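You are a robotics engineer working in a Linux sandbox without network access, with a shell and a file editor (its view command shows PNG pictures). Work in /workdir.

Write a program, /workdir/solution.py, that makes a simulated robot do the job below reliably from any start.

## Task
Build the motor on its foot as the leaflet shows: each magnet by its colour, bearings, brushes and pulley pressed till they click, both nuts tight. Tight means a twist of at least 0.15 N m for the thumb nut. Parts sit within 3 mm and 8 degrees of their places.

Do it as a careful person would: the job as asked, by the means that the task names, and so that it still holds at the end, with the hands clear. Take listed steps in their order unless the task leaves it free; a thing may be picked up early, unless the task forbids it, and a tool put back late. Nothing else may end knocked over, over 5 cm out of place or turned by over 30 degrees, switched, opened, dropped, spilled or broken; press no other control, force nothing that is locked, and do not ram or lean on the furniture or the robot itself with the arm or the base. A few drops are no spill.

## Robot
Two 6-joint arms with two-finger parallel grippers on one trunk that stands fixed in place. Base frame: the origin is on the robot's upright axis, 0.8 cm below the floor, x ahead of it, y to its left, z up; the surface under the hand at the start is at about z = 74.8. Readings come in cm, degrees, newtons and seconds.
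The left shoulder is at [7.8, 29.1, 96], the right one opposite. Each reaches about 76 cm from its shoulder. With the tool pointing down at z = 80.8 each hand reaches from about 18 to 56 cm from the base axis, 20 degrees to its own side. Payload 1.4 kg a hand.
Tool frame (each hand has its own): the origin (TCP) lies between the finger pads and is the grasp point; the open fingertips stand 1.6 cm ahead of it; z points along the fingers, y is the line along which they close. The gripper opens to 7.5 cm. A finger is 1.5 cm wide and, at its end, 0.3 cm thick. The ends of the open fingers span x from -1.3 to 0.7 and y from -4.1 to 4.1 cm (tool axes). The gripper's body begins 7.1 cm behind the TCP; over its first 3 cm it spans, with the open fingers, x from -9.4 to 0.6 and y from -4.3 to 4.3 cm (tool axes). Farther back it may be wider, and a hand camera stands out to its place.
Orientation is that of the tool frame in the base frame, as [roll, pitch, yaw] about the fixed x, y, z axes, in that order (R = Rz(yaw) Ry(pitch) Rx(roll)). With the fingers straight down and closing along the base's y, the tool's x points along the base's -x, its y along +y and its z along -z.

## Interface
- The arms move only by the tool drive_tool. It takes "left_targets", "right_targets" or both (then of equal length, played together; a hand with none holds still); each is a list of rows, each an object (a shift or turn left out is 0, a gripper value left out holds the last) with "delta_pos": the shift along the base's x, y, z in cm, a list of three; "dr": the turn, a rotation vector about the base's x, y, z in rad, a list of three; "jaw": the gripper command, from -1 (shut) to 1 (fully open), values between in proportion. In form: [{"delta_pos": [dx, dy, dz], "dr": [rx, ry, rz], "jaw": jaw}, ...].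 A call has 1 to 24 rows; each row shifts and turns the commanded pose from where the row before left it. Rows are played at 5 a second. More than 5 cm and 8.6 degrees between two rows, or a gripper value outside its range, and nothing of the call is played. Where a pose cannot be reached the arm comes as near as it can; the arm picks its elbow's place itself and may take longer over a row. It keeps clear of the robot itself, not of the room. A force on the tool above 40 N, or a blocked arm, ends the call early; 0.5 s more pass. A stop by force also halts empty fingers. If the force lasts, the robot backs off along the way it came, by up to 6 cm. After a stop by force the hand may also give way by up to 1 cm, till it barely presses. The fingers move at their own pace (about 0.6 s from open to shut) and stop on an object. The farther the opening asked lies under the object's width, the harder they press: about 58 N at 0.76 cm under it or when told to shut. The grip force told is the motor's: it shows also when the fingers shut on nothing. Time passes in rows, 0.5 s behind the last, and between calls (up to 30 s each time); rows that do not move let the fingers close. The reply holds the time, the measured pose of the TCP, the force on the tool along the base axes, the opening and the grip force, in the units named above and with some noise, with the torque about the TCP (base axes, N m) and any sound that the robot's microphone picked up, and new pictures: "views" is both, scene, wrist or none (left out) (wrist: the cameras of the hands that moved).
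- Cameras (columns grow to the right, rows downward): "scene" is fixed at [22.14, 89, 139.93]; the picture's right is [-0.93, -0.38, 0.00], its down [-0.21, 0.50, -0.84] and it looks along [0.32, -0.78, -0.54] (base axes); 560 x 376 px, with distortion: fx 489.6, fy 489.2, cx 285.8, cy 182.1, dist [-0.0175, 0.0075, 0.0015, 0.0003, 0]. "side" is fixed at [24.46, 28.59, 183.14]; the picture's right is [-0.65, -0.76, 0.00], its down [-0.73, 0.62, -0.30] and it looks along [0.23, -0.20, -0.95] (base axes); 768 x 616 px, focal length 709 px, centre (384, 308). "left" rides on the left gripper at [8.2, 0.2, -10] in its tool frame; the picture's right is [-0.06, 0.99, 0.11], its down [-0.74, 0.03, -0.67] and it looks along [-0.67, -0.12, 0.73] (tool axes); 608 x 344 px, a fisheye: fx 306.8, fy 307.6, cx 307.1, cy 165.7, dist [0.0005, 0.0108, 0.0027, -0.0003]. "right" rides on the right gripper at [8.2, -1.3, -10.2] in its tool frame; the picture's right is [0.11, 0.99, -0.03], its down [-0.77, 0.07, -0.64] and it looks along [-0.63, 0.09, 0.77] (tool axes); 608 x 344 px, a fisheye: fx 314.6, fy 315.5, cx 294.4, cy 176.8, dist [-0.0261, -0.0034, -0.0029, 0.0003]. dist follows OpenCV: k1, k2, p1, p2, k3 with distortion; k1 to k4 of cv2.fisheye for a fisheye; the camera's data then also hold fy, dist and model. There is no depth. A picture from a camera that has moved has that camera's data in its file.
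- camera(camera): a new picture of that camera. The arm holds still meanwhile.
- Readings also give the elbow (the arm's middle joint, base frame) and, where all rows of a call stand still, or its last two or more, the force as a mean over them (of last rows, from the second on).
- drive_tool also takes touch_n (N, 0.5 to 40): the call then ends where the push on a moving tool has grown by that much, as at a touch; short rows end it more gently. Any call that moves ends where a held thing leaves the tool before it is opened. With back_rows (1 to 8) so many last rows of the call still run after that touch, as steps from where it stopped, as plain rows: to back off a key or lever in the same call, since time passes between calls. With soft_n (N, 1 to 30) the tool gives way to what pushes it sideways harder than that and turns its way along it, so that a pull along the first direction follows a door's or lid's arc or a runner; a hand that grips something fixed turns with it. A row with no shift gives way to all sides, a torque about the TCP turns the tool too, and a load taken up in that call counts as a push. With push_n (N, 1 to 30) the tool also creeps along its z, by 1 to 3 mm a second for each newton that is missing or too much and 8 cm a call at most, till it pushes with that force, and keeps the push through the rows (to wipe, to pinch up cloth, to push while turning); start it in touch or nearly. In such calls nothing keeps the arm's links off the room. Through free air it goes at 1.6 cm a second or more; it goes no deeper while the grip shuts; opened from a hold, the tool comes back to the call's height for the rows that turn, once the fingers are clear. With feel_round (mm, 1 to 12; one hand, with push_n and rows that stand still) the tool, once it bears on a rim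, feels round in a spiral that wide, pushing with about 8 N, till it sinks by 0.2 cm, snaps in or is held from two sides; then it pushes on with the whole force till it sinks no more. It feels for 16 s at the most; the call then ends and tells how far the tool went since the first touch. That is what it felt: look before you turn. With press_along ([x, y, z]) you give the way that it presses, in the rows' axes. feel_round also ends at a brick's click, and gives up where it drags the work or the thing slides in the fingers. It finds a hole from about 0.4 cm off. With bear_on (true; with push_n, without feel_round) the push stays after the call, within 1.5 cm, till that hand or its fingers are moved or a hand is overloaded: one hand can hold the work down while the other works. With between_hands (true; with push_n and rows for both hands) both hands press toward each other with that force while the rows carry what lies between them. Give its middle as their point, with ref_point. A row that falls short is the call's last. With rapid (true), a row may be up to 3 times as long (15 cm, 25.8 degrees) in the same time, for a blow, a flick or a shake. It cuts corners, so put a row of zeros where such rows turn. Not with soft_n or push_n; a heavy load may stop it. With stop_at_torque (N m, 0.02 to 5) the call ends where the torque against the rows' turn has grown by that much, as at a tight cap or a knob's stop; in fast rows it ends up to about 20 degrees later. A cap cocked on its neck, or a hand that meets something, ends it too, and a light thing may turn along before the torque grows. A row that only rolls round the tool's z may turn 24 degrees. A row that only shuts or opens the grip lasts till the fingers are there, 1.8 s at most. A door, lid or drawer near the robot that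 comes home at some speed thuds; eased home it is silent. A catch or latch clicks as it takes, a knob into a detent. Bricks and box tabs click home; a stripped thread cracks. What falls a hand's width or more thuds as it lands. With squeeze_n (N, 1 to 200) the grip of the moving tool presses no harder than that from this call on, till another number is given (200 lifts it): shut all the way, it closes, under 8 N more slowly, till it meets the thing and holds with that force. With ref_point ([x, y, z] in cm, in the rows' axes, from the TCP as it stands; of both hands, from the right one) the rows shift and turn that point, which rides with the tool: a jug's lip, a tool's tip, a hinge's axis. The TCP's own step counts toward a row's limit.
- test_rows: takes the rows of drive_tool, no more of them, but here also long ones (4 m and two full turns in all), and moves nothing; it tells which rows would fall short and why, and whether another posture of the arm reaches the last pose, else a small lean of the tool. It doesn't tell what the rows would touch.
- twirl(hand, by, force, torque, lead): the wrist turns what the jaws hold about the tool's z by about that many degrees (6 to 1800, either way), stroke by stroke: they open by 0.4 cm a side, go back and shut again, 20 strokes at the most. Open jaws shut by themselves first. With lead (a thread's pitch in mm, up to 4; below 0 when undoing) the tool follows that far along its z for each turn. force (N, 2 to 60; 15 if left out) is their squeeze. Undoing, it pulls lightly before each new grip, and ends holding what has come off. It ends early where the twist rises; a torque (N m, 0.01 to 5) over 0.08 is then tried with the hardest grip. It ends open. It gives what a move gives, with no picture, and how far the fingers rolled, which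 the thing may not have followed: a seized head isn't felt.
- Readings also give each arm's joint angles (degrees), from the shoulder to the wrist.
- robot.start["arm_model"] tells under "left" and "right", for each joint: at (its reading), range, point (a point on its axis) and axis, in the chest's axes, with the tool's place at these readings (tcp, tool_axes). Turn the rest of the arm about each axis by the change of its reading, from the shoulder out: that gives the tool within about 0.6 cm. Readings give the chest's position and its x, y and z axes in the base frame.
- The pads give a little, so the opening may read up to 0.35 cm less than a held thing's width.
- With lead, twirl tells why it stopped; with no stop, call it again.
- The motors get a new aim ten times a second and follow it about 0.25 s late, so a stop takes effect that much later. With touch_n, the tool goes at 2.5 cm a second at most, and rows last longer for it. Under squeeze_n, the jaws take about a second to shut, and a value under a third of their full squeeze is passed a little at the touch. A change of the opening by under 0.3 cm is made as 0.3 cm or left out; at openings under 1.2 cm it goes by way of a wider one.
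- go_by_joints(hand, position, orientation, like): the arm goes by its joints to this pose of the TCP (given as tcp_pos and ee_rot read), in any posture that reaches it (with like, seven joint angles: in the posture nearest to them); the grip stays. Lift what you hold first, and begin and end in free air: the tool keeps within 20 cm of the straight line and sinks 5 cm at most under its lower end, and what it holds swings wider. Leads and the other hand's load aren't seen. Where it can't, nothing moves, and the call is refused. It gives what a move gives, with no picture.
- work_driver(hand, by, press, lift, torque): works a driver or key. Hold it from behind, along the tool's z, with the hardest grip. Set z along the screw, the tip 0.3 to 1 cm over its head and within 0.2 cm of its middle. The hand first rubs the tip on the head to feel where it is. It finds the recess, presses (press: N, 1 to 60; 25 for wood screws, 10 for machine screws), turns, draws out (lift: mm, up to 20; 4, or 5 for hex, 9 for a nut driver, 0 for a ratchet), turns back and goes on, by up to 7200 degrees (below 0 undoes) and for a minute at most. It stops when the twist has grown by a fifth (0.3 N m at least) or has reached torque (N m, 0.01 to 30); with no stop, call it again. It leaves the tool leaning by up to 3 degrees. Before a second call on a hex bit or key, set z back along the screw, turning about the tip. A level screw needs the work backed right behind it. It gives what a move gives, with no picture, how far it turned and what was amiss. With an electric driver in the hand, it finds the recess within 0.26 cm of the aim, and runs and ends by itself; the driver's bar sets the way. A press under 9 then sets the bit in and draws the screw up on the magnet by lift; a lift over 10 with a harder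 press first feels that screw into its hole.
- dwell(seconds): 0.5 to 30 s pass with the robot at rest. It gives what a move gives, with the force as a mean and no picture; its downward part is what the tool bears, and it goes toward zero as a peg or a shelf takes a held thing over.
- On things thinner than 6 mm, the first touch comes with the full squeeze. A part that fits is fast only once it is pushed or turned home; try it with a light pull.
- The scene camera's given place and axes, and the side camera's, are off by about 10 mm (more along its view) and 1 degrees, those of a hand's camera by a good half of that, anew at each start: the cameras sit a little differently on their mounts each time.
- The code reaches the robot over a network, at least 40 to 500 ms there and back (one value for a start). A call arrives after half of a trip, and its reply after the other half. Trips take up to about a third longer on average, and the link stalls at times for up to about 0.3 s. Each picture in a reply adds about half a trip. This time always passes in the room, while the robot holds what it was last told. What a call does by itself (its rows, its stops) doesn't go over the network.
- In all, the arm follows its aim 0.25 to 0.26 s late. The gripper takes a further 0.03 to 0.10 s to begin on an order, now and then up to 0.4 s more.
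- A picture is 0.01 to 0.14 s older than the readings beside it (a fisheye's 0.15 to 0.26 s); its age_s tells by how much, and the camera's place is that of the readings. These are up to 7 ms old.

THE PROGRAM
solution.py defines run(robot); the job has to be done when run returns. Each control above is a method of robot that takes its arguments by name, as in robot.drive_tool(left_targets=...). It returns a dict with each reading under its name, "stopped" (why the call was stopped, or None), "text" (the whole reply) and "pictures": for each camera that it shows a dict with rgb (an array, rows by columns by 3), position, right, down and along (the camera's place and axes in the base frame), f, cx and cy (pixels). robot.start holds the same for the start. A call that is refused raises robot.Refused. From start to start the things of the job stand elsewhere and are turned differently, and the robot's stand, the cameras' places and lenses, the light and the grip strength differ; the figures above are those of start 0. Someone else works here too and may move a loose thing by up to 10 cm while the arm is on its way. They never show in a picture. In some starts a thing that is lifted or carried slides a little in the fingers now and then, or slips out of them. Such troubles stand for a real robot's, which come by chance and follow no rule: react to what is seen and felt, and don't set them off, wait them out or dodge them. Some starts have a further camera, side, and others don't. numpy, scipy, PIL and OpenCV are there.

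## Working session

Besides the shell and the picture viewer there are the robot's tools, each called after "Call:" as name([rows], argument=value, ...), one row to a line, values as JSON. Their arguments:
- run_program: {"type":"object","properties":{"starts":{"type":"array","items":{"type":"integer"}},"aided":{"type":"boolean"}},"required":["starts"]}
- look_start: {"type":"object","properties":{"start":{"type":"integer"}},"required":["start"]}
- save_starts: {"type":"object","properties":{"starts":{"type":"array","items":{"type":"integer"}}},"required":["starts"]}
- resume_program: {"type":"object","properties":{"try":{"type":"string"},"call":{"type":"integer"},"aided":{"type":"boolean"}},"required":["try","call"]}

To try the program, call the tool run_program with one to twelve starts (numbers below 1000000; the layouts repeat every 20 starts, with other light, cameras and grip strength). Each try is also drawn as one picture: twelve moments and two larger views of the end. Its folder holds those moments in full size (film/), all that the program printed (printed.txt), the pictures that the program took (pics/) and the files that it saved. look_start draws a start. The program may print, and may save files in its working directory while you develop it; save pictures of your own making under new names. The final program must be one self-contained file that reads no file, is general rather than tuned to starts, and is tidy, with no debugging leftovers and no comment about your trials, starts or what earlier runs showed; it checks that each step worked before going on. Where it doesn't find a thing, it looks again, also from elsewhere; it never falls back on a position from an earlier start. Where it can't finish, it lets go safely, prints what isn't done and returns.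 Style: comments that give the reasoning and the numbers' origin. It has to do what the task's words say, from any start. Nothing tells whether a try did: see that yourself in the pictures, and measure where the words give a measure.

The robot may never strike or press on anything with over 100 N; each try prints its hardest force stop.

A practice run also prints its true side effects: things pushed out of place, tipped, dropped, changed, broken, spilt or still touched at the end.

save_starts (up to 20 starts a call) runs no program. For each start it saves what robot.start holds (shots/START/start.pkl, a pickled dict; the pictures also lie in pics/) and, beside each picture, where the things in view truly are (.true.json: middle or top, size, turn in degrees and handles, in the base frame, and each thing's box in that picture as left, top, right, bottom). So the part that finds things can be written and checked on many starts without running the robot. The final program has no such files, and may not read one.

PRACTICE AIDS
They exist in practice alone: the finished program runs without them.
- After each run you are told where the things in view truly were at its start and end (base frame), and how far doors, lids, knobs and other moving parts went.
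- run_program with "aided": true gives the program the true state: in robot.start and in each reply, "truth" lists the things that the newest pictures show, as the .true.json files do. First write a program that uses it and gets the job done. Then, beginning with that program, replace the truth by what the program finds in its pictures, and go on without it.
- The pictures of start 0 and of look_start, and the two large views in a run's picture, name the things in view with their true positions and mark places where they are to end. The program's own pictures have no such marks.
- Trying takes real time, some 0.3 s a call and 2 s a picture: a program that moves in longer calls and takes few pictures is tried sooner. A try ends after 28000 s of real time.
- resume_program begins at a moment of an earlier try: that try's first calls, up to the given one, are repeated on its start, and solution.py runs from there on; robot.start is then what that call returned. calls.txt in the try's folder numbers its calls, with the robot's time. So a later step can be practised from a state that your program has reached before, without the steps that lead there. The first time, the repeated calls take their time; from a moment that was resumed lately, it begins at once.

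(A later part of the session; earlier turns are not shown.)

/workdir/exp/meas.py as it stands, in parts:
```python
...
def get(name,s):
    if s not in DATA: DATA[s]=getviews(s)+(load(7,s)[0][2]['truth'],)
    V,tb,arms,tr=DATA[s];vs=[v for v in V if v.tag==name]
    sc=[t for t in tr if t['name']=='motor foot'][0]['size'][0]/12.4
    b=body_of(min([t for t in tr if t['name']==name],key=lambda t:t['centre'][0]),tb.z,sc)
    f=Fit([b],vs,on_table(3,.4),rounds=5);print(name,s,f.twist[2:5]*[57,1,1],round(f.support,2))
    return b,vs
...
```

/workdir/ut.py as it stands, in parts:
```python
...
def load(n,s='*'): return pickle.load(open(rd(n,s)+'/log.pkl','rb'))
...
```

View /tmp/a.png

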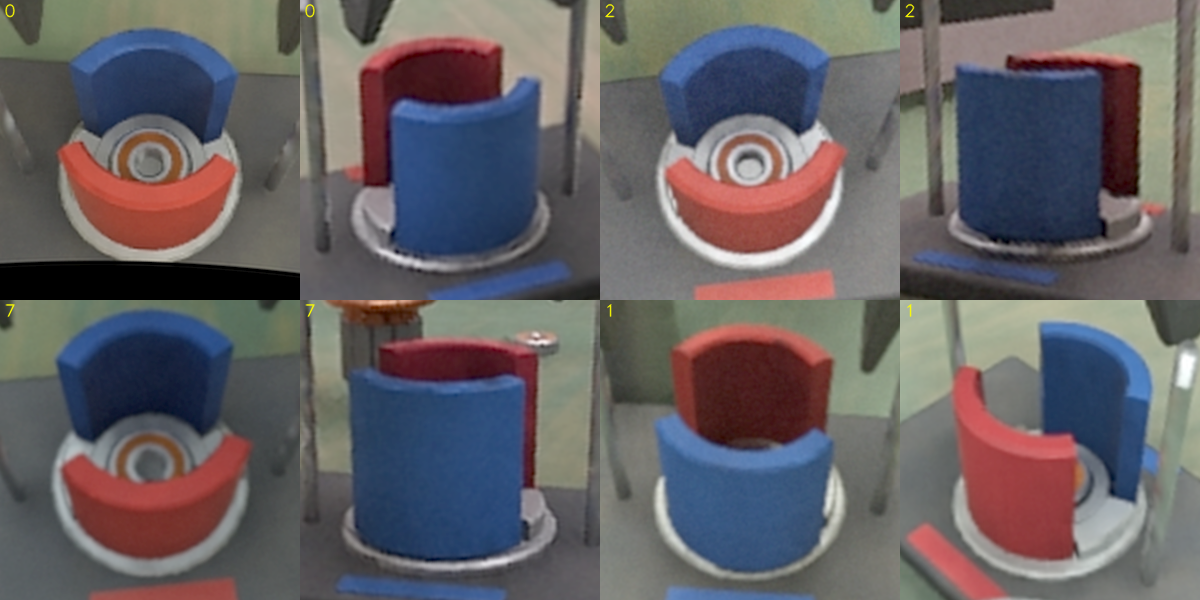

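```bash
cd /workdir && cat exp/aid.py exp/full.py exp/dev.py exp/e13.py sy.sh mk.sh; ls runs 2>/dev/null | tail -8; ls
```

```text
def populate(w,V,truth):
    f=[t for t in truth if t['name']=='motor foot'][0];w.scale=sc=f['size'][0]/12.4;dz=w.table.z-f['foot_top_z'][0]
    w.room.bodies=[body_of(t,dz,sc) for t in truth if t['name'] in KIND and t['centre'][1]<69]
    for b in w.room.bodies:
        vs=sorted([v for v in V if v.shows(v.project(b.middle()[None]))[0]],key=lambda v:np.linalg.norm(v.T[:3,3]-b.middle()))[:3]
        Fit([b],vs,on_table(2,.3),w.room.without(b))
    w.room.map_unknown()
def alltruth(r):
    out=[]
    for _,_,o in r.log:
        for t in o.get('truth') or []:
            if not any(u['name']==t['name'] and np.linalg.norm(np.subtract(u['centre'],t['centre']))<.5 for u in out): out.append(t)
    return out
def part(w,kind,i=0): return [b for b in w.room.bodies if b.kind==kind][i]
def tr(*names): return ' '.join('<%s %s y%d t%d %s>'%(t['name'][-4:],t['centre'][:2],t['yaw'],t['tilt'],t['foot_top_z']) for t in ROBOT.truth or [] if any(n in t['name'] for n in names)).replace(',','')
def resume(r,run,name):
    import glob
    s=os.getcwd().split('_start')[1].split('_')[0]
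    global BASE
    d=f'/workdir/runs/{run:03d}_start{s}';BASE=int([l for l in open(d+'/say.txt') if l.strip().endswith('CHECKPOINT '+name)][-1].split()[0][1:])
    return restore(d+f'/ck_{name}.pkl')

SN=[0]
def snap(w,name):
    SN[0]+=1
    for v in w.views: v.floats=None
    with open(f"snap_{SN[0]:02d}_{name.replace(' ','')}.pkl","wb") as f: P(f).dump((w.views,w.room.bodies,[(a.held,a.hold) for a in w.arms]))


def main(r):
    S=int(os.getcwd().split('_start')[1].split('_')[0]);n,k0=RES.get(S,(0,-1)) if r.start['clock']>0 or 'mock' in os.getcwd() else (0,-1)
    w=resume(r,n,'%02d'%k0) if n else Job(r)
    for k,(name,*step) in enumerate(w.steps()):
        if k<=k0 or k>LAST: continue
        say('=====',k,name)
        if not w.attempt(*step): print('GAVE UP',name);break
        checkpoint('%02d'%k,w)
    w.free_hands()
    for a in w.arms: w.go(a,HOME,OPEN)

import pickle, time, os, traceback, sys
np.set_printoptions(suppress=True, precision=2, linewidth=200)
class Log:
    def __init__(s, robot):
        s.r = robot; s.log = [("start", {}, robot.start)]; s.start = robot.start; s.Refused = robot.Refused; s.last = robot.start; s.truth=robot.start.get("truth")
    def __getattr__(s, n):
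        if n.startswith('__'): raise AttributeError(n)
        f = getattr(s.r, n)
        def g(**k):
            t = time.time()
            o = f(**k); o["wall"] = time.time() - t
            s.log.append((n, k, {a:b for a,b in o.items() if a!='pictures'}))
            if "left_tcp_pos" in o: s.last = o
            if o.get("truth"): s.truth=o["truth"]
            x=[l for l in o["text"].split("\n") if not l.startswith(("left_","right_","clock","chest","left joints","right joints"))]
            if any(x) and n!="camera": say("  TEXT",x,[k for k in o if k not in s.start and 'mean' not in k and 'joints allow' not in k and k!='wall'])
            return o
        return g
def say(*a):
    with open("say.txt","a") as f: print("#%d t%.0f"%(len(ROBOT.log)-1+BASE,ROBOT.last["clock"]),*a,file=f)
class P(pickle.Pickler):
    def persistent_id(s,o):
        if isinstance(o,Log): return ("robot",)
        if isinstance(o,Shape): return ("shape",[k for k in SHAPES if SHAPES[k] is o][0])
        if isinstance(o,type) and globals().get(o.__name__) is o and o.__module__==Log.__module__: return ("class",o.__name__)
class U(pickle.Unpickler):
    def persistent_load(s,p): return ROBOT if p[0]=="robot" else SHAPES[p[1]] if p[0]=="shape" else globals()[p[1]]
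def checkpoint(name,state):
    with open(f"ck_{name}.pkl","wb") as f: P(f).dump(state)
    say("CHECKPOINT",name)
def restore(path): return U(open(path,"rb")).load()
ROBOT=None;BASE=0
def run(robot):
    global ROBOT
    ROBOT = r = Log(robot)
    try: main(r)
    except Exception as e:
        say(traceback.format_exc()); print('CRASH',repr(e)[:150])
    finally: pickle.dump(r.log, open("log.pkl", "wb"))
KIND={'ball bearing':'bearing','black pulley':'pulley','blue magnet':'blue magnet','red magnet':'red magnet','brass spacer':'spacer','cooling fan':'fan','copper armature':'armature','end shield':'shield','motor foot':'foot','parts block':'block','steel motor can':'can','thumb nut':'nut','yellow carbon brush':'brush'}
def body_of(t,dz,scale):
    k=KIND[t['name']];R=about(UP,t['yaw'])@about([1,0,0],t['tilt']*(-1 if k=='red magnet' else 1))
    b=Body(k,pose(R),scale);b.T[:3,3]=np.array(t['centre'])-b.middle();b.T[2,3]+=t['foot_top_z'][0]+dz-b.corners()[:,2].min();return b

def main(r):
    w=resume(r,23,'04');b=w.fitted('blue magnet');say(tr('magnet'))
    c=b.at(b.T@pose(None,[0,2.26*w.scale,0]));c.shape=SHAPES['spacer']
    w.room.bodies.remove(b);w.room.bodies.append(b)
    import types
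    tools=downward(b.world([0,2.26,4.4]),np.arange(-180,180,5))
    costs=np.array([rating(w.room,a,tools,.3,b)+travel(a,a.kin.solve(tools)[0])/10 for a in w.arms]);s,k=np.unravel_index(costs.argmin(),costs.shape);arm,T=w.arms[s],tools[k]
    w.go(arm,shifted(T,1.5*UP),1.3);arm.follow(arm.line(shifted(T,.5*UP)),.8);w.look_at_motor(arm)
    arm.trim(shifted(T,.4*UP),across=.07,along=.2);w.lower(arm,(arm.tool()-T)[2,3]+.3);w.bear_down(arm,TIP,23);w.slide(arm,3*UP);w.look_at_motor(arm);say(tr('magnet','foot'))
# sy.sh RUN START [grep] : compact say.txt
cat runs/$(printf %03d $1)_start$2/say.txt | grep -v '^    ' | sed 's/  */ /g; s/\[ /[/g; s/ \]/]/g; s/\b0\././g' | grep -E "${3:-.}" | cut -c1-${C:-200} | tail -${T:-70}
cat src/*.py exp/dev.py "$@" > solution.py; python3 chk.py
021_start8
021_start9
022_start12
023_start0
023_start1
023_start2
023_start7
024_start2
cam.py
chk.py
ed.py
exp
mk.sh
mk2.sh
mkall.sh
mock.py
off.py
pics
runs
shots
solution.py
src
start0
sy.sh
tr.py
ut.py
```

```bash
cd /workdir && cat > /tmp/mg.py <<'E'
import pickle,numpy as np,sys
np.set_printoptions(suppress=True,precision=2,linewidth=200)
for d in ['016_start12','018_start12','023_start0','023_start1','023_start2','023_start7','024_start2']:
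    try: L=pickle.load(open(f'runs/{d}/log.pkl','rb'))
    except Exception as e: print(d,e);continue
    print(d)
    def show(i):
        for n,k,o in L[i:]:
            T=o.get('truth') or []
            f=[t for t in T if t['name']=='motor foot']
            if f and any('magnet' in t['name'] for t in T):
                f=f[0];a=np.radians(f['yaw']);R=np.array([[np.cos(a),np.sin(a)],[-np.sin(a),np.cos(a)]]);s=''
                for t in T:
                    if 'magnet' in t['name']:
                        r=R@(np.array(t['centre'][:2])-f['centre'][:2])
                        if np.linalg.norm(r)<4: s+=' %s %s yaw %.0f t%d z%.1f'%(t['name'][:3],r,(t['yaw']-f['yaw']+90)%360-90,t['tilt'],t['foot_top_z'][0]-f['foot_top_z'][0])
                return s
    for i,(n,k,o) in enumerate(L):
        if o.get('heard') and (i<900): print('  ',i,o['heard'],[ (s,o[s+'_grip_width'],o[s+'_contact_force'][2]) for s in ('left','right') if s+'_targets' in k],show(i))
    print('   end',show(min(len(L)-12,520)) if len(L)>30 else show(len(L)-1))
E
python3 /tmp/mg.py; python3 - <<'E'
import json,glob
f=sorted(glob.glob('/workdir/shots/2/pics/*.true.json'))[0]
for t in json.load(open(f)):
    if 'magnet' in t['name'] or 'foot' in t['name']: print(t)
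E
```

```text
016_start12
   53 snap [('right', 1.29, 17.6)] 
   end  red [ 0.06 -1.65] yaw 181 t180 z1.5
018_start12
   end  red [ 0.01 -1.57] yaw 178 t180 z1.5 blu [-0.06  1.65] yaw 0 t0 z1.7
023_start0
   287 snap [('right', 1.32, 15.8)] 
   439 snap [('left', 4.18, 5.2)]  red [-0.08 -1.6 ] yaw -2 t4 z1.6
   583 snap [('left', 4.18, 3.4)]  red [ 0.01 -1.7 ] yaw -2 t0 z1.6 blu [-0.01  1.8 ] yaw 0 t2 z1.6
   end  red [ 0.01 -1.7 ] yaw -2 t0 z1.6
023_start1
   191 snap [('right', 1.34, 18.0)] 
   end  red [ 0.03 -1.8 ] yaw 4 t0 z1.7 blu [0.07 2.  ] yaw 176 t180 z1.6
023_start2
   192 snap [('right', 1.33, 18.9)] 
   247 snap [('right', 4.28, 2.3)]  red [-0.04 -1.7 ] yaw 1 t1 z1.6
   end  red [ 0.06 -1.7 ] yaw 1 t0 z1.7 blu [0.13 1.91] yaw 186 t180 z1.6
023_start7
   187 snap [('right', 1.27, 19.5)] 
   879 snap [('right', 1.32, 22.1)]  red [ 0.05 -1.71] yaw 182 t180 z1.6 blu [-0.03  1.91] yaw 176 t180 z1.6
   end  red [ 0.04 -1.81] yaw 184 t180 z1.6 blu [0.08 2.1 ] yaw 180 t180 z1.6
024_start2
   end NoneTraceback (most recent call last):
  File "<stdin>", line 4, in <module>
TypeError: string indices must be integers, not 'str'
```

```bash
cd /workdir && cat src/g_room.py src/h_grasp.py
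```

```text
# ---------------------------------------------------------------- keeping clear

def finger_balls():
    """Balls (x, y, z, radius) that fill one finger, its pad at y = 0."""
    balls = []
    for z, radius in ((1.42, .18), (1.0, .2), (0.5, .24), (-0.1, .3), (-0.8, .37), (-1.6, .5), (-2.6, .7), (-4.2, 1.0), (-5.7, 1.25), (-7.0, 1.2)):
        back = np.interp(z, (-3.7, -3.4, -2.2, 1.6), (-9.4, -7.4, -3.8, -0.57))
        count = int((0.66 - back - 2 * radius) / (1.7 * radius)) + 2
        balls += [[x, radius, z, radius] for x in np.linspace(back + radius, 0.66 - radius, count)]
    return np.array(balls)


def string_of_balls(a, b, radius):
    return np.c_[np.linspace(a, b, int(np.linalg.norm(np.subtract(b, a)) / (1.5 * radius)) + 2)] @ np.eye(3, 4) + [0, 0, 0, radius]


FINGER_BALLS = finger_balls()
PALM_BALLS = np.vstack([string_of_balls([x, -3.3, -8.0], [x, 3.3, -8.0], 1.25) for x in np.linspace(-8.3, -0.5, 5)]
                       + [string_of_balls([-4.4, 0, -11], [-4.4, 0, -17], 3.7)])
LEVERS = np.array([0.8, 0.8, 0.6, 0.35, 0.3, 0.2])                    # cm that a degree of each joint moves the hand
SHELF = np.array([[-30.0, -43.0, 60.0], [18.0, 43.0, 90.0]])         # the robot's own stand, in front of its trunk


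def placed(T, balls):
    centres = balls[..., :3] @ np.swapaxes(T[..., :3, :3], -1, -2) + T[..., None, :3, 3]
    return np.concatenate([centres, np.broadcast_to(balls[..., 3:], centres.shape[:-1] + (1,))], -1)


def hand_balls(arm):
    camera = apply(arm.mount, [0, 0, -1.3])
    return np.vstack([FINGER_BALLS, FINGER_BALLS * [1, -1, 1, 1], PALM_BALLS, string_of_balls([0, 0, -12.5], camera, 1.0), [*camera, 1.8]])


def body_balls(body):
    """Points on a body's hull, about a centimetre apart, as balls without size."""
    corners = body.shape.corners
    corners = corners[np.unique((corners / 0.9).round(), axis=0, return_index=True)[1]]
    return body.world(corners) @ np.eye(3, 4)


def arm_balls(arm, q, width, loaded=True):
    kin, links, hand = arm.kin, arm.kin.links(q), hand_balls(arm)
    if loaded and arm.held:
        hand = np.vstack([hand, body_balls(arm.held.at(arm.hold))])
    slide = np.zeros_like(hand)
    slide[:2 * len(FINGER_BALLS), 1] = np.repeat([0.5, -0.5], len(FINGER_BALLS))
    hand = hand + np.multiply.outer(width, slide)
    return np.concatenate([placed(links[5] @ kin.tool0, hand),
                           placed(links[3], string_of_balls(kin.points[3], kin.points[4] + [2.5, 0, 0], 3.8)),
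                           placed(links[2], string_of_balls(kin.points[2] + [2, 0, 4], kin.points[3], 4.2))], -2)


class Room:
    """All that the arms have to keep clear of."""
    ARM_GAP = 3.0                      # nearer than this, the robot refuses to bring its arms together

    def __init__(self, table):
        self.table, self.bodies = table, []
        self.accounted = np.zeros(MAP_SIZE[::-1], bool)
        self.open = np.full(MAP_SIZE[::-1], 50, np.float32)     # cm to the nearest unknown thing, for each map cell

    def map_unknown(self):
        """Where no picture shows bare table and no known body hides it, something unknown may stand."""
        unseen = self.table.weight == 0
        cells = self.table.points(np.stack(np.meshgrid(*map(np.arange, MAP_SIZE)), -1))
        for body in self.bodies:
            self.accounted |= body.distance(cells + 0.5 * UP) < 1.5
        unseen &= ~self.accounted & ((cells[..., 0] > 40) | (np.abs(cells[..., 1]) > 58))
        unseen = cv2.morphologyEx(unseen.astype(np.uint8), cv2.MORPH_OPEN, disc(2 * GRID))
        self.open = (cv2.distanceTransform(1 - unseen, cv2.DIST_L2, 5) - cv2.distanceTransform(unseen, cv2.DIST_L2, 5)) / GRID + 0.5

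    def without(self, *bodies):
        return [body for body in self.bodies if body not in bodies]

    def gaps(self, balls, skip=()):
        """How far each ball is from the table, the robot's stand, the unknown things and the bodies."""
        points, radii = balls[..., :3].reshape(-1, 3), balls[..., 3].ravel()
        height = points[:, 2] - self.table.z
        # Unknown things count as 25 cm high. Ahead of the robot stands the leaflet, which leans back by some 40 degrees.
        base = points[:, :2] - np.outer(0.5 * height * np.clip((60 - np.abs(points[:, 1])) / 5, 0, 1), [1, 0])
        unknown = np.maximum(sample(self.open, (base - MAP_LOW) * GRID) + 0.15 * height, height - 25)
        shelf = np.linalg.norm(points - np.clip(points, *SHELF), axis=1)
        gaps = np.minimum(np.minimum(height, shelf), unknown) - radii
        for body in self.without(*skip):
            offset = points - body.middle()
            near = np.flatnonzero(np.einsum("ij,ij->i", offset, offset) < (body.shape.radius * body.scale + radii + 2.5) ** 2)
            if len(near):
                gaps[near] = np.minimum(gaps[near], body.distance(points[near], 6) - radii[near])
        return gaps.reshape(balls.shape[:-1])

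    def arm_gaps(self, arm, balls):
        other = arm_balls(arm.other, arm.other.angles(), arm.other.width)
        other = other[(other[:, 3] > 1.5) | (np.arange(len(other)) % 4 == 0)]
        return (cdist(balls[..., :3].reshape(-1, 3), other[:, :3]) - other[:, 3]).min(1).reshape(balls.shape[:-1]) - balls[..., 3] - self.ARM_GAP

    def route(self, arm, goal, width):
        """Corners of a short way through free air to the joint angles goal, or None."""
        start, skip = arm.angles(), (arm.held,)
        width = max(width, arm.width)

        def gaps(balls):
            return np.minimum(self.gaps(balls, skip), self.arm_gaps(arm, balls) + 1.5)

        ends = arm_balls(arm, np.array([start, goal]), width)
        end_gaps = gaps(ends).min(1, keepdims=True)

        def clear(a, b):
            travel = np.linalg.norm(np.diff(arm_balls(arm, np.linspace(a, b, 4), width), axis=0), axis=-1).sum(0).max()
            path = np.linspace(a, b, int(travel / 1.5) + 2)
            for part in (path[2::5], path):
                balls = arm_balls(arm, part, width)
                # 2 cm of room cover the arm's lag; near its ends a way only has to be gaining room.
                need = (end_gaps - 0.3 + 0.05 * np.linalg.norm(balls[:, None] - ends, axis=-1)).min(1)
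                if len(part) and (gaps(balls) < np.minimum(need, 2.0)).any():
                    return False
            return True

        if clear(start, goal):
            return [goal]
        rng = np.random.default_rng(0)

        def stations(q):
            T = arm.kin.forward(q)
            lifted, margins = arm.kin.solve([shifted(T, way * far) for way in (UP, -T[:3, 2]) for far in (3, 6, 10, 15)])
            found = [*lifted[margins > 3], *(q - [0, back, 0, 0, 0, 0] for back in (4, 9, 15, 24))]
            found += [q + (HOME - q) * rng.uniform(0, 1, 6) * [rng.uniform(), 1, 1, 1, 1, 1] for _ in range(14)]
            return [q] + [s for s in found if clear(q, s)]

        def length(*corners):
            return np.linalg.norm(np.diff(corners, axis=0) * LEVERS, axis=1).sum()

        for a, b in sorted(itertools.product(stations(start), stations(goal)), key=lambda pair: length(start, *pair, goal))[1:]:
            if clear(a, b):
                return [q for q in (a, b) if q is not start and q is not goal] + [goal]
        return None


# ---------------------------------------------------------------- choosing grasps

def compass(*degrees):
    return np.array([about(UP, turn)[:, 0] for turn in degrees])


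ANY, ACROSS = compass(*range(0, 360, 3)), compass(*range(75, 106, 5), *range(255, 286, 5))
# Two opposite places on a part that the pads can press, in the part's axes: x and y of the point midway between them,
# the directions in which the fingers may close, the width, and between which heights the fingertips may end.
# A pinch with a skew only serves to bring a part nearer: the pads close up to that many degrees off, and turn it straight.
Pinch = namedtuple("Pinch", "middle ways width low high skew", defaults=[0])
MAGNET_PINCHES = [Pinch((0, 1.35), compass(0, 180), 4.32, 2.6, 3.9), Pinch((0, 2.26), np.array([UP, -UP]), 4.4, 2.2, 2.2)]
PINCHES = {
    "foot": [Pinch((0, 0), ACROSS, 3.54, 1.63, 1.63), *(Pinch((x, 0), ANY, 0.48, 5.0, 6.0, 1) for x in (STUD, -STUD))],
    "bearing": [Pinch((0, 0), ANY, 2.38, 0.35, 0.35)],
    "red magnet": MAGNET_PINCHES,
    "blue magnet": MAGNET_PINCHES,
    "armature": [Pinch((0, 0), ANY, 0.78, 7.0, 8.5)],
    "spacer": [Pinch((0, 0), ANY, 1.58, 0.2, 0.2)],
    "can": [Pinch((0, 0), ANY, 5.78, 3.8, 4.5)],
    "shield": [Pinch((0, 0), ACROSS, 5.8, 0.2, 0.2), Pinch((0, 0), ANY, 2.86, 0.93, 0.93, 1)],
    "brush": [Pinch((0, 0), compass(0, 180), 1.18, 2.0, 2.3), Pinch((0, 0), compass(90, 270), 0.8, 2.0, 2.3),
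              Pinch((0, 0), np.array([UP, -UP]), 2.95, 1.47, 1.47, 12), Pinch((0, 0), compass(0, 180), 1.18, 1.6, 2.3, 40)],
    "nut": [Pinch((0, 0), ANY, 2.16, 0.4, 0.4)],
    "fan": [Pinch((0, 0), compass(*range(0, 360, 45)), 5.0, 0.6, 0.6)],
    "pulley": [Pinch((0, 0), ANY, 2.4, 0.1, 0.1)],
}
WEIGHTS = {"can": 2.0, "armature": 2.4, "shield": 0.8, "red magnet": 0.6, "blue magnet": 0.6}     # N, from volume and material
TWO_ENDED = ("bearing", "spacer", "can", "pulley", "red magnet", "blue magnet")
Grasp = namedtuple("Grasp", "arm body hold width opening way")
TIP_GAP = 0.12                         # fingertips stay this far above what a part lies on


def upright(body):
    return abs(body.T[2, 2]) > 0.7


def spun(T, count=36):
    return np.array([T @ pose(about(UP, 360 * k / count)) for k in range(count)])


def reversed_pose(body, T):
    """The pose in which a part whose ends are alike fills the same place, end for end."""
    return T @ pose(about([0, 1, 0], 180), [0, 0, 2 * body.shape.middle[2] * body.scale])


def is_round(body):
    return body.kind in ("bearing", "armature", "spacer", "can", "nut", "pulley")


def grounded(body, floor):
    return shifted(body.T, (floor - body.corners()[:, 2].min()) * UP)


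def resting(body, floor):
    """The pose into which a body that was let go a little askew settles on a level floor."""
    up = body.T[2, :3]
    flat = np.sign(up) * (np.abs(up) == np.abs(up).max())
    if not upright(body) and is_round(body):
        flat = up
    turn = Rotation.align_vectors([UP], [body.T[:3, :3] @ flat])[0].as_matrix()
    return grounded(body.at(pose(turn, body.middle()) @ shifted(body.T, -body.middle())), floor)


def lean(T):
    """Degrees by which a tool is tilted about its closing line; above 0 the camera's side is the lower one."""
    return np.degrees(np.arctan2(-T[..., 2, 0], -T[..., 2, 2]))


def downward(tips, headings, leans=0.0):
    """Tool poses with the fingertips at given points; at heading 0 the camera is on the robot's side of the fingers."""
    angles = np.c_[headings, -np.broadcast_to(leans, len(headings))]
    T = np.tile(np.eye(4), (len(headings), 1, 1))
    T[:, :3, :3] = Rotation.from_euler("ZY", angles, degrees=True).as_matrix() * [-1, 1, -1]
    T[:, :3, 3] = tips - T[:, :3, :3] @ TIP
    return T


def trial_grasps(body, floor, rng, count):
    """Tool poses that pinch the body with a level closing line; for each, a row of its pinch's width, skew and way."""
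    poses, rows, axis = [np.zeros((0, 4, 4))], [np.zeros((0, 5))], body.T[:3, 2]
    for pinch in PINCHES[body.kind]:
        ways = pinch.ways[np.abs(pinch.ways @ body.T[2, :3]) < 0.2]
        if not len(ways):
            continue
        ways = ways[rng.integers(len(ways), size=count)]
        y = Rotation.from_rotvec(np.outer(rng.uniform(-1, 1, count) * pinch.skew, UP), degrees=True).apply(ways @ body.T[:3, :3].T)
        level = unit(np.cross(UP, y))
        tilt = np.radians(rng.uniform(-50, 65, (count, 1)))
        z = np.cos(tilt) * np.cross(level, y) - np.sin(tilt) * level
        R = np.stack([np.cross(y, z), y, z], -1)
        heights = rng.uniform(pinch.low, pinch.high, count)
        other_end = rng.random(count) < (axis[2] < 0 if upright(body) else 0.5 * (body.kind in TWO_ENDED))
        heights = np.where(other_end, body.shape.box[1, 2] - heights, heights)
        deepest = body.world(np.c_[np.tile(pinch.middle, (count, 1)), heights])
        if not upright(body):
            deepest[:, 2] = np.maximum(deepest[:, 2] - 1.0, floor + TIP_GAP) + (pinch.skew > 0) * rng.uniform(0, 0.3, count)
        # A tilted finger reaches deepest with a corner.
        corner = np.clip(tilt / math.radians(30), -1, 1)
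        origin = deepest - (R @ (TIP + corner * [0.6, 0, 0])[..., None])[..., 0]
        origin[:, 2:] += 0.6 * (1 - np.abs(corner)) * np.abs(np.sin(tilt))
        if not (upright(body) or pinch.skew or body.kind.endswith("magnet")):
            # Once the part is stood up, neither corner may reach below that height.
            ends = body.local(origin[:, None] + (TIP + np.outer([-0.6, 0.6], [1, 0, 0])) @ R.transpose(0, 2, 1))[..., 2]
            origin += np.outer(heights - np.where(other_end, ends.max(1), ends.min(1)), axis * body.scale)
        T = np.tile(np.eye(4), (count, 1, 1))
        T[:, :3, :3], T[:, :3, 3] = R, origin
        poses.append(T)
        rows.append(np.c_[np.tile([pinch.width * body.scale, pinch.skew], (count, 1)), ways])
    return np.vstack(poses), np.vstack(rows)


def reach_cost(room, arm, poses, rise=0.0):
    """A quick rating of tool poses: by the joints' limits, there and rise cm higher, and the hand's height over the table."""
    hand = hand_balls(arm)
    hand = hand[(hand[:, 0] < -8) | (hand[:, 0] > 7) | (hand[:, 2] > 1.2)]
    heights = poses[:, 2, :3] @ hand[:, :3].T + poses[:, 2, 3:] - hand[:, 3] - needed_room(hand)
    costs, left = np.full(len(poses), np.inf), np.flatnonzero(heights.min(1) > room.table.z)
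    margins = arm.kin.solve([poses[left], shifted(poses[left], (rise + 4) * UP)])[1].min(0)
    costs[left] = np.where(margins > 5, 8 / np.maximum(margins, 5), np.inf)
    return costs


def needed_room(hand):
    """The camera steers the fingertips; farther back the hand's doubtful tilt, some 2 degrees, needs room."""
    return 0.045 * np.linalg.norm((hand[:, :3] - TIP)[:, ::2], axis=1)


def arm_room(arm, count):
    need = needed_room(hand_balls(arm))
    return np.r_[need, np.full(count - len(need), 1.5)]


def swollen(arm, balls):
    return balls + np.outer(arm_room(arm, balls.shape[-2]), [0, 0, 0, 1])


def crowding(room, arm, poses, openings, body, at):
    """How cramped the hand is at tool poses and just above them, with the body at another pose: infinite if it touches."""
    costs, openings, left = np.zeros(len(poses)), np.broadcast_to(openings, len(poses)), np.arange(len(poses))
    for rise in (0, 1.2, 3):
        balls = arm_balls(arm, arm.kin.solve(shifted(poses[left], rise * UP))[0], openings[left], loaded=False)
        need = arm_room(arm, balls.shape[1])
        spare = room.gaps(balls, (body,)) - need
        if at is not None:
            spare = np.minimum(spare, body.at(at).distance(balls[..., :3]) - balls[..., 3] - need)
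        costs[left] += np.where(spare.min(1) < 0, np.inf, np.sqrt(np.exp(-np.abs(spare) / (0.15 + need)).sum(1)) / 4)
        left = left[np.isfinite(costs[left])]
        if not len(left):
            break
    return costs


def rating(room, arm, poses, opening, body, rise=0.0):
    """The cost of tool poses by reach and by crowding, where the hand may touch one body."""
    costs = reach_cost(room, arm, poses, rise)
    left = np.flatnonzero(np.isfinite(costs))
    if len(left):
        costs[left] += crowding(room, arm, poses[left], opening, body, None)
    return costs


def any_lean(arm, tools):
    return (lean(tools) / 70) ** 2


def little_lean(arm, tools):
    return ((lean(tools) - 5) / 12) ** 2


class Transfer:
    """The easiest way to bring a body into one of the goal poses, with changes of grasp at stops on the table.

    Grasps and resting poses form a graph. Its edges are first rated by reach alone; only those on the best way so far
    are tested against the room, till a way is left that has passed.
    """
    HOP = 2.0                          # the cost of taking a part once more, against that of a cramped pose

    def __init__(self, room, arms, body, goals, stops, liking, rise, rng):
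        self.room, self.body, self.grasps = room, body, []
        self.poses = np.array([body.T, *stops, *goals])
        self.final = np.arange(len(self.poses)) > len(stops)
        costs = []
        for arm in arms:
            holds, rows = self.holds(arm, goals[0], rng)
            widths, rough, ways = rows[:, 0], rows[:, 1] > 0, rows[:, 2:]
            skew = np.linalg.norm(np.cross(holds[:, 1, :3], ways), axis=1)
            spare = np.minimum(rng.choice([0.6, 1.0, 1.8, 1.8], len(holds)), OPEN - widths)
            self.grasps += [Grasp(arm, body, *row) for row in zip(holds, widths, widths + spare + 3 * skew, ways)]
            tools = self.poses[:, None] @ np.linalg.inv(holds)
            costs.append([reach_cost(room, arm, T, rise * final) + (liking if final else any_lean)(arm, T) + 0.4 / spare
                          + np.where(rough, np.inf if final and rise else 0.5 + 3 * skew, 0) for T, final in zip(tools, self.final)])
        self.costs = np.hstack(costs) + 0.8
        self.tested = ~np.isfinite(self.costs)
        for _ in range(150):
            way = self.best_way()
            untested = [(p, g) for p, g in way if not self.tested[p, g]]
            if not untested:
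                break
            self.test(*untested[0])
        if not way or untested:
            raise Failure(f"no grasp is found for the {body.kind}")
        self.grasp, self.direct = self.grasps[way[0][1]], len(way) == 2
        # Where the first grasp may end, and what it costs from there on.
        ends = np.isfinite(self.onward) & (self.final == self.direct) & (np.arange(len(self.poses)) > 0)
        self.ends, self.end_costs = self.poses[ends], self.onward[ends]

    def holds(self, arm, goal, rng):
        body, floor = self.body, self.body.corners()[:, 2].min()
        poses, rows = trial_grasps(body, floor, rng, 3000)
        chosen = rng.permutation(np.flatnonzero(np.isfinite(reach_cost(self.room, arm, poses))))[:200 + 100 * len(PINCHES[body.kind])]
        if not upright(body):
            chosen = np.r_[chosen, rng.permutation(len(poses))[:400]]
        late_poses, late_rows = trial_grasps(body.at(goal), floor, rng, 150)
        return np.vstack([np.linalg.inv(poses[chosen]) @ body.T, np.linalg.inv(late_poses) @ goal]), np.r_[rows[chosen], late_rows]

    def best_way(self):
        """Pairs of pose and grasp, from where the body lies to a goal."""
        self.onward = np.where(self.final, 0.0, np.inf)
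        for _ in range(4):
            self.carrying = (self.costs[1:] + self.onward[1:, None]).min(0)
            self.onward = np.where(self.final, 0.0, (self.costs + self.carrying).min(1) + self.HOP)
        way, p = [], 0
        while np.isfinite(self.onward[0]) and not self.final[p]:
            g = (self.costs[p] + self.carrying).argmin()
            way.append((p, g))
            p = (self.costs[1:, g] + self.onward[1:]).argmin() + 1
            way.append((p, g))
        return way

    def test(self, p, g):
        """Tests one grasp at a pose, and with it the arm's other grasps there."""
        arm = self.grasps[g].arm
        which = [i for i in np.flatnonzero(~self.tested[p]) if self.grasps[i].arm is arm]
        tools = self.poses[p] @ np.linalg.inv([self.grasps[i].hold for i in which])
        openings = np.array([self.grasps[i].opening for i in which])
        self.costs[p, which] += crowding(self.room, arm, tools, openings, self.body, self.poses[p]) - (0.8 if p == 0 else 1.6)
        self.tested[p, which] = True
```

```bash
cd /workdir && sed -n 95,235p src/d_shapes.py; cat src/i_watch.py
```

```text
class Shape:
    def __init__(self, *prisms):
        self.prisms = prisms
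        self.box = np.array([np.min([p.box[0] for p in prisms], 0), np.max([p.box[1] for p in prisms], 0)])
        self.middle, self.radius = self.box.mean(0), np.linalg.norm(self.box[1] - self.box[0]) / 2
        corners = np.vstack([p.corners() for p in prisms])
        self.corners = corners[ConvexHull(corners).vertices]

    def distance(self, points):
        return np.min([p.distance(points) for p in self.prisms], 0)


STUD, WINDOW, POCKET, SLOTS = 3.9, 1.95, -4.2, (0.8, 5.0)
SHAPES = {
    "foot": Shape(
        Prism("dark", 0, 0.3, oblong(9.0, 5.0)), Prism("dark", 0.3, 1.18, oblong(12.34, 8.34)),
        Prism("red", 1.18, 1.2, oblong(4.08, 0.82, 0, -3.54)), Prism("blue", 1.18, 1.2, oblong(4.08, 0.82, 0, 3.54)),
        Prism("light", 1.18, 1.53, circle(2.9)), Prism("light", 1.53, 2.17, circle(1.77), circle(1.29)),
        Prism("light", 1.53, 2.17, sector(1.7, 2.59, 0, 26)), Prism("light", 1.53, 2.17, sector(1.7, 2.59, 180, 26)),
        Prism("steel", 1.18, 9.55, circle(0.23, STUD)), Prism("steel", 1.18, 9.55, circle(0.23, -STUD))),
    "bearing": Shape(Prism("steel", 0, 0.8, circle(1.19), circle(0.44)), Prism("orange", -0.01, 0.81, circle(1.0), circle(0.64))),
    "red magnet": Shape(Prism("red", 0, 4.4, sector(1.97, 2.55, 90, 58))),
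    "blue magnet": Shape(Prism("blue", 0, 4.4, sector(1.97, 2.55, 90, 58))),
    "armature": Shape(
        Prism("steel", 0, 10.88, circle(0.39)), Prism("copper", 1.1, 4.7, circle(1.4)), Prism("steel", 1.5, 4.1, circle(1.66)),
        Prism("copper", 4.7, 5.08, circle(2.33))),
    "spacer": Shape(Prism("brass", 0, 0.8, circle(0.79), circle(0.43))),
    "can": Shape(Prism("steel", 0, 6.2, circle(2.89), circle(2.65))),
    "shield": Shape(
        Prism("light", 0, 0.85, hull(circle(2.9), circle(0.9, STUD), circle(0.9, -STUD)), circle(0.48), circle(0.29, STUD),
              circle(0.29, -STUD), oblong(0.84, 0.65, 0, WINDOW), oblong(0.84, 0.65, 0, -WINDOW)),
        Prism("light", 0.85, 1.28, circle(1.43), circle(1.23))),
    "brush": Shape(Prism("dark", 0, 1.72, oblong(0.8, 0.56)), Prism("yellow", 1.72, 2.95, oblong(1.18, 0.8))),
    "nut": Shape(Prism("brass", 0, 0.4, circle(0.6), circle(0.28)), Prism("brass", 0.4, 1.3, circle(1.08), circle(0.28))),
    "fan": Shape(
        Prism("cream", 0, 2.0, circle(0.92), circle(0.42)), Prism("cream", 0.8, 1.0, circle(2.5), circle(0.6)),
        *[Prism("cream", 1.0, 1.8, oblong(1.7, 0.19, 1.64, 0, 45 * k)) for k in range(8)]),
    "pulley": Shape(
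        Prism("dark", 0, 0.2, circle(1.2), circle(0.6)), Prism("dark", 0, 1.4, circle(0.85), circle(0.43)),
        Prism("dark", 1.2, 1.4, circle(1.2), circle(0.6))),
    "block": Shape(
        Prism("wood", 0, 0.6, oblong(14.0, 5.0)),
        Prism("wood", 0, 2.4, oblong(15.0, 6.0), circle(1.75, POCKET), *(oblong(0.9, 0.7, x) for x in SLOTS))),
}


class Body:
    """A thing in the room: a shape, its size against the nominal one, and its pose."""

    def __init__(self, kind, T, scale):
        self.kind, self.shape, self.T, self.scale = kind, SHAPES[kind], T, scale

    def at(self, T):
        return Body(self.kind, T, self.scale)

    def local(self, points):
        return (points - self.T[:3, 3]) @ self.T[:3, :3] / self.scale

    def world(self, points):
        return apply(self.T, np.asarray(points) * self.scale)

    def middle(self):
        return self.world(self.shape.middle)

    def corners(self):
        return self.world(self.shape.corners)

    def distance(self, points, exact_within=3.0):
        p = self.local(points)
        d = np.linalg.norm(np.maximum(np.maximum(self.shape.box[0] - p, p - self.shape.box[1]), 0), axis=-1)
        near = d < exact_within
        if near.any():
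            d[near] = self.shape.distance(p[near])
        return d * self.scale

    def entries(self, origins, rays, shrink=0.0):
        origins, rays = self.local(origins), rays @ self.T[:3, :3]
        out = np.full((len(self.shape.prisms), len(rays)), np.inf)
        near = np.linalg.norm(np.cross(self.shape.middle - origins, rays), axis=-1) < self.shape.radius
        if near.any():
            origins = np.broadcast_to(origins, rays.shape)[near]
            out[:, near] = [p.entry(origins, rays[near], shrink) for p in self.shape.prisms]
        return out * self.scale

    def edges(self, eye):
        """The edges that the body itself doesn't hide from eye, about four pixels apart."""
        local = self.local(eye)
        spacing = max(np.linalg.norm(local - self.shape.middle) / 75, 0.15)
        rows = np.vstack([p.edges(local, spacing) for p in self.shape.prisms])
        # A rim that goes on flush into a neighbouring prism is no edge.
        real = self.shape.distance(rows[:, :3] + rows[:, 6:] * [0.06, 0.06, -0.005]) > 0
        points = self.world(rows[real, :3])
        seen = np.isinf(self.entries(points, unit(eye - points), 0.025).min(0))
        return points[seen], rows[real][seen, 3:6] @ self.T[:3, :3].T


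# ---------------------------------------------------------------- shape of the hand

class Convex:
    """A convex piece of the hand in tool axes; it rides along y with `slide` times the opening."""

    def __init__(self, corners, slide=0.0):
        self.corners, self.slide = np.array(corners, float), np.array([0, slide, 0])
        self.planes = np.unique(ConvexHull(self.corners).equations.round(5), axis=0)

    def blocks(self, a, b, width, swell):
        """Which of the straight lines from the points a to b pass through the piece."""
        da, db = ((p - self.slide * width) @ self.planes[:, :3].T + self.planes[:, 3] - swell for p in (a, b))
        t = da / (da - db + 1e-12)
        first, last = np.where(da > 0, t, 0).max(-1), np.where(db > 0, t, 1).min(-1)
        return (first < last) & ~((da > 0) & (db > 0)).any(-1)


def brick(xs, ys, zs, slide=0.0):
    return Convex(list(itertools.product(xs, ys, zs)), slide)


FINGER_END = [[0.7, 0, 1.6], [-0.3, 0, 1.6], [0.7, 0.2, 1.6], [-0.3, 0.2, 1.6], [0.7, 0, -1.6], [0.7, 0.75, -1.6], [-3.8, 0, -1.6], [-3.8, 0.75, -1.6]]
FINGER_ROOT = FINGER_END[4:] + [[0.7, 2.35, -5.5], [0.7, 2.35, -7], [0.7, 0.3, -7], [-9.4, 0.3, -7], [-9.4, 2.35, -7], [-9.4, 2.35, -5.5], [-9.4, 0.2, -3.6], [-9.4, 1.6, -3.6]]
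FINGERS = [Convex(np.array(piece) * [1, side, 1], side / 2) for piece in (FINGER_END, FINGER_ROOT) for side in (1, -1)]
HAND = FINGERS + [
    brick((-4.4, 0.7), (-2.4, 3.6), (-8.0, -6.6), -0.5), brick((-9.4, -4.4), (-3.6, 2.4), (-8.0, -6.6), 0.5),
    brick((-9.6, 0.7), (-4.3, 4.3), (-10.1, -7.4)), brick((-9.6, -1.4), (-3, 3), (-20, -10))]
# Corners of the two fingers' outlines as their own camera sees them: from the pad's back edge over the tip to the root.
FINGER_OUTLINES = {side: np.array([[-3.8, 0.12, -2.22], [-0.57, -0.01, 1.57], [0.62, 0.02, 1.61], [0.65, 0.27, 1.63],
                                   [0.64, 0.77, -1.08], *root])
                   for side, root in ((1, [[0.69, 2.51, -5.32], [0.61, 2.4, -6.5]]), (-1, [[0.66, 2.41, -5.1], [1.12, 2.05, -6.5]]))}
SHUT = -0.22                           # the pads give when they meet, though the opening reads 0


def hand_mask(arm, width):
    """1 where a picture shows the room: not the own fingers, and not the black beyond the fisheye's circle."""
    free = np.zeros(arm.lens.shape, np.uint8)
    free[2:-2, 2:-2] = 1
    for piece in HAND[:-1]:
        corners = apply(inverse(arm.mount), piece.corners + piece.slide * width)
        lines = corners[:, None] + (corners[None] - corners[:, None]) * np.array([0, 0.25, 0.5])[:, None, None, None]
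        cv2.fillConvexPoly(free, cv2.convexHull(arm.lens.project(lines.reshape(-1, 3)).round().astype(np.int32)), 0)
    return cv2.erode(free * arm.lens.lit, disc(3)).astype(np.float32)


# ---------------------------------------------------------------- choosing where to look from

class Outlook:
    """What a hand's camera would see from a tool pose."""
    project = View.project

    def __init__(self, arm, tool, width):
        self.lens, self.T = arm.lens, tool @ arm.mount
        self.hands = lambda: ((tool, width), (arm.other.tool(), arm.other.width))


def insight(view, body, others, point, reach):
    """How well (an inverse covariance) a body's edges round a point tell its place in a view."""
    eye = view.T[:3, 3]
    points, directions = body.edges(eye)
    near = np.linalg.norm(points - point, axis=1) < reach
    points, directions = points[near], directions[near]
    seen = unhidden(view, points, [b for b in others if b is not body])
    across = unit(np.cross(points[seen] - eye, directions[seen])) * view.lens.focal[0] / np.linalg.norm(point - eye)
    return across.T @ across / (20 + len(across)) / 0.3 ** 2


def outlooks(room, arm, point, rng, near=21, far=35, count=9000):
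    """Joint angles, well clear of everything, from which the arm's camera has a point in its picture."""
    azimuth, height = rng.uniform(0, 2 * math.pi, count), np.radians(rng.uniform(15, 70, count))
    along = np.c_[np.cos(azimuth) * np.cos(height), np.sin(azimuth) * np.cos(height), -np.sin(height)]
    right = unit(np.cross(UP, along))
    # The point is to lie in the half of the picture that the fingers leave free.
    aside = Rotation.from_euler("ZYX", rng.uniform([-170, -34, -19], [170, 34, -3], (count, 3)), degrees=True).as_matrix()
    cameras = np.tile(np.eye(4), (count, 1, 1))
    cameras[:, :3, :3] = np.stack([right, np.cross(along, right), along], -1) @ aside
    cameras[:, :3, 3] = point - along * rng.uniform(near, far, (count, 1))
    q, margins = arm.kin.solve(cameras @ inverse(arm.mount))
    q = q[margins > 6]
    for every in (6, 1):
        balls = arm_balls(arm, q, OPEN)[:, ::-every]
        q = q[(room.gaps(balls).min(1) > 2.2) & (room.arm_gaps(arm, balls).min(1) > 1.5)]
    return q


def travel(arm, q):
    """About how many cm the hand moves on the way to joint angles."""
    return np.linalg.norm((q - arm.angles()) * LEVERS, axis=-1)


def best_outlook(room, arm, bodies, point, known, rng, reach=3.0):
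    """Where an arm's camera adds most to what the known views tell of the bodies' places round a point."""
    before = [sum((insight(view, body, room.bodies, point, reach) for view in known), np.eye(3) / 0.3 ** 2) for body in bodies]

    def doubt(q):
        view = Outlook(arm, arm.kin.forward(q), OPEN)
        return sum(np.trace(np.linalg.inv(H + insight(view, body, room.bodies, point, reach))) for body, H in zip(bodies, before))

    here = arm.angles()
    found = [(doubt(q) * (1 + travel(arm, q) / 150), q) for q in outlooks(room, arm, point, rng)[:70]]
    if arm.width > OPEN - 0.5 and room.arm_gaps(arm, arm_balls(arm, here, OPEN)).min() > 1.0:
        found.append((0.8 * doubt(here), None))
    if not found:
        raise Failure("there is no room to look")
    return min(found, key=lambda pair: pair[0])[1]
```

```bash
cd /workdir && for s in 0 1 2 7; do echo S$s; awk '/===== 3/,/===== 5/' runs/023_start$s/say.txt | grep -E 'aimed|  at |CHECK |hold change' | sed 's/  */ /g; s/\[ /[/g; s/ \]/]/g; s/\b0\././g; s/<.*//' | cut -c1-130 | grep -B1 -A2 aimed; done
```

```text
S0
#312 t605 weight .7 hold change [-.11 -2.01 -.36 -.09 . -.09] sup .59 177 [.22 .13 .33 .06 .13 .1]
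#438 t728 aimed 5 [-.02 .05 .] h .46 [.29 -.24 -1.21]
#440 t731 at [-.01 -.02 .13]
#444 t735 CHECK red magnet [-1.69 .44 -1.02 .01 .02 .] sup .55 179 
--
#536 t897 weight .7 hold change [.5 -1.23 .43 -.02 -.02 .02] sup .50 187 [.2 .19 .25 .09 .09 .12]
#582 t944 aimed 5 [-.08 -.07 .] h .40 [.15 .16 .32]
#584 t947 at [.02 .03 .08]
#588 t952 CHECK blue magnet [2.42 .17 .43 -. .07 -.01] sup .51 193 
S1
#243 t444 weight .7 hold change [-.24 -.86 .36 -.04 -.02 .04] sup .41 183 [.24 .21 .28 .09 .09 .1]
#263 t460 aimed 3 [-.02 . .] h .43 [.15 .16 -.8]
#265 t463 at [-.05 -.01 .13]
#269 t466 CHECK red magnet [1.62 .59 -.01 -.03 .04 .05] sup .45 193 
--
#332 t586 weight .7 hold change [-.61 -1.6 .73 -.27 .09 .17] sup .39 208 [.23 .16 .42 .08 .12 .12]
#339 t594 aimed 2 [-.01 .02 .] h .41 [.05 .3 -1.5]
#341 t597 at [.01 .02 -.13]
#345 t600 CHECK blue magnet [-.43 .02 -4.3 .08 .26 -.02] sup .55 234 
S2
#240 t450 weight .7 hold change [-.52 -2.02 .63 -.06 .02 .08] sup .50 182 [.19 .19 .23 .08 .12 .14]
#246 t455 aimed 2 [-.01 -.03 .] h .62 [1.87 .65 .51]
#248 t458 at [.02 .03 -.03]
#252 t462 CHECK red magnet [-1.05 -.16 .98 .03 -.08 -.03] sup .50 192 
--
#321 t587 weight .6 hold change [.41 -.83 -.03 -.04 .01 .04] sup .49 198 [.21 .18 .26 .08 .09 .09]
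#328 t594 aimed 2 [-.03 .03 .] h .43 [.15 .06 1.19]
#330 t597 at [.07 -.02 .07]
#334 t601 CHECK blue magnet [2.14 -.1 .77 .01 -.01 -.05] sup .48 200 
S7
#244 t431 weight .7 hold change [.98 -.98 .56 -.02 -.02 .04] sup .46 175 [.21 .19 .27 .09 .16 .17]
#274 t457 aimed 5 [-.01 -.03 .] h .39 [.25 .15 .7]
#276 t459 at [.02 .03 .06]
#280 t462 CHECK red magnet [-.21 .2 .16 -.04 -.06 -.] sup .50 185 
--
#346 t577 weight .9 hold change [.08 -1.35 -.54 -.03 -.07 .06] sup .47 206 [.23 .19 .28 .09 .1 .08]
#351 t583 aimed 2 [.02 -. .] h .48 [.23 -.01 -.45]
#353 t586 at [.03 -.01 .08]
#357 t589 CHECK blue magnet [-.58 -.26 -.62 .06 -.07 .01] sup .54 210 
```

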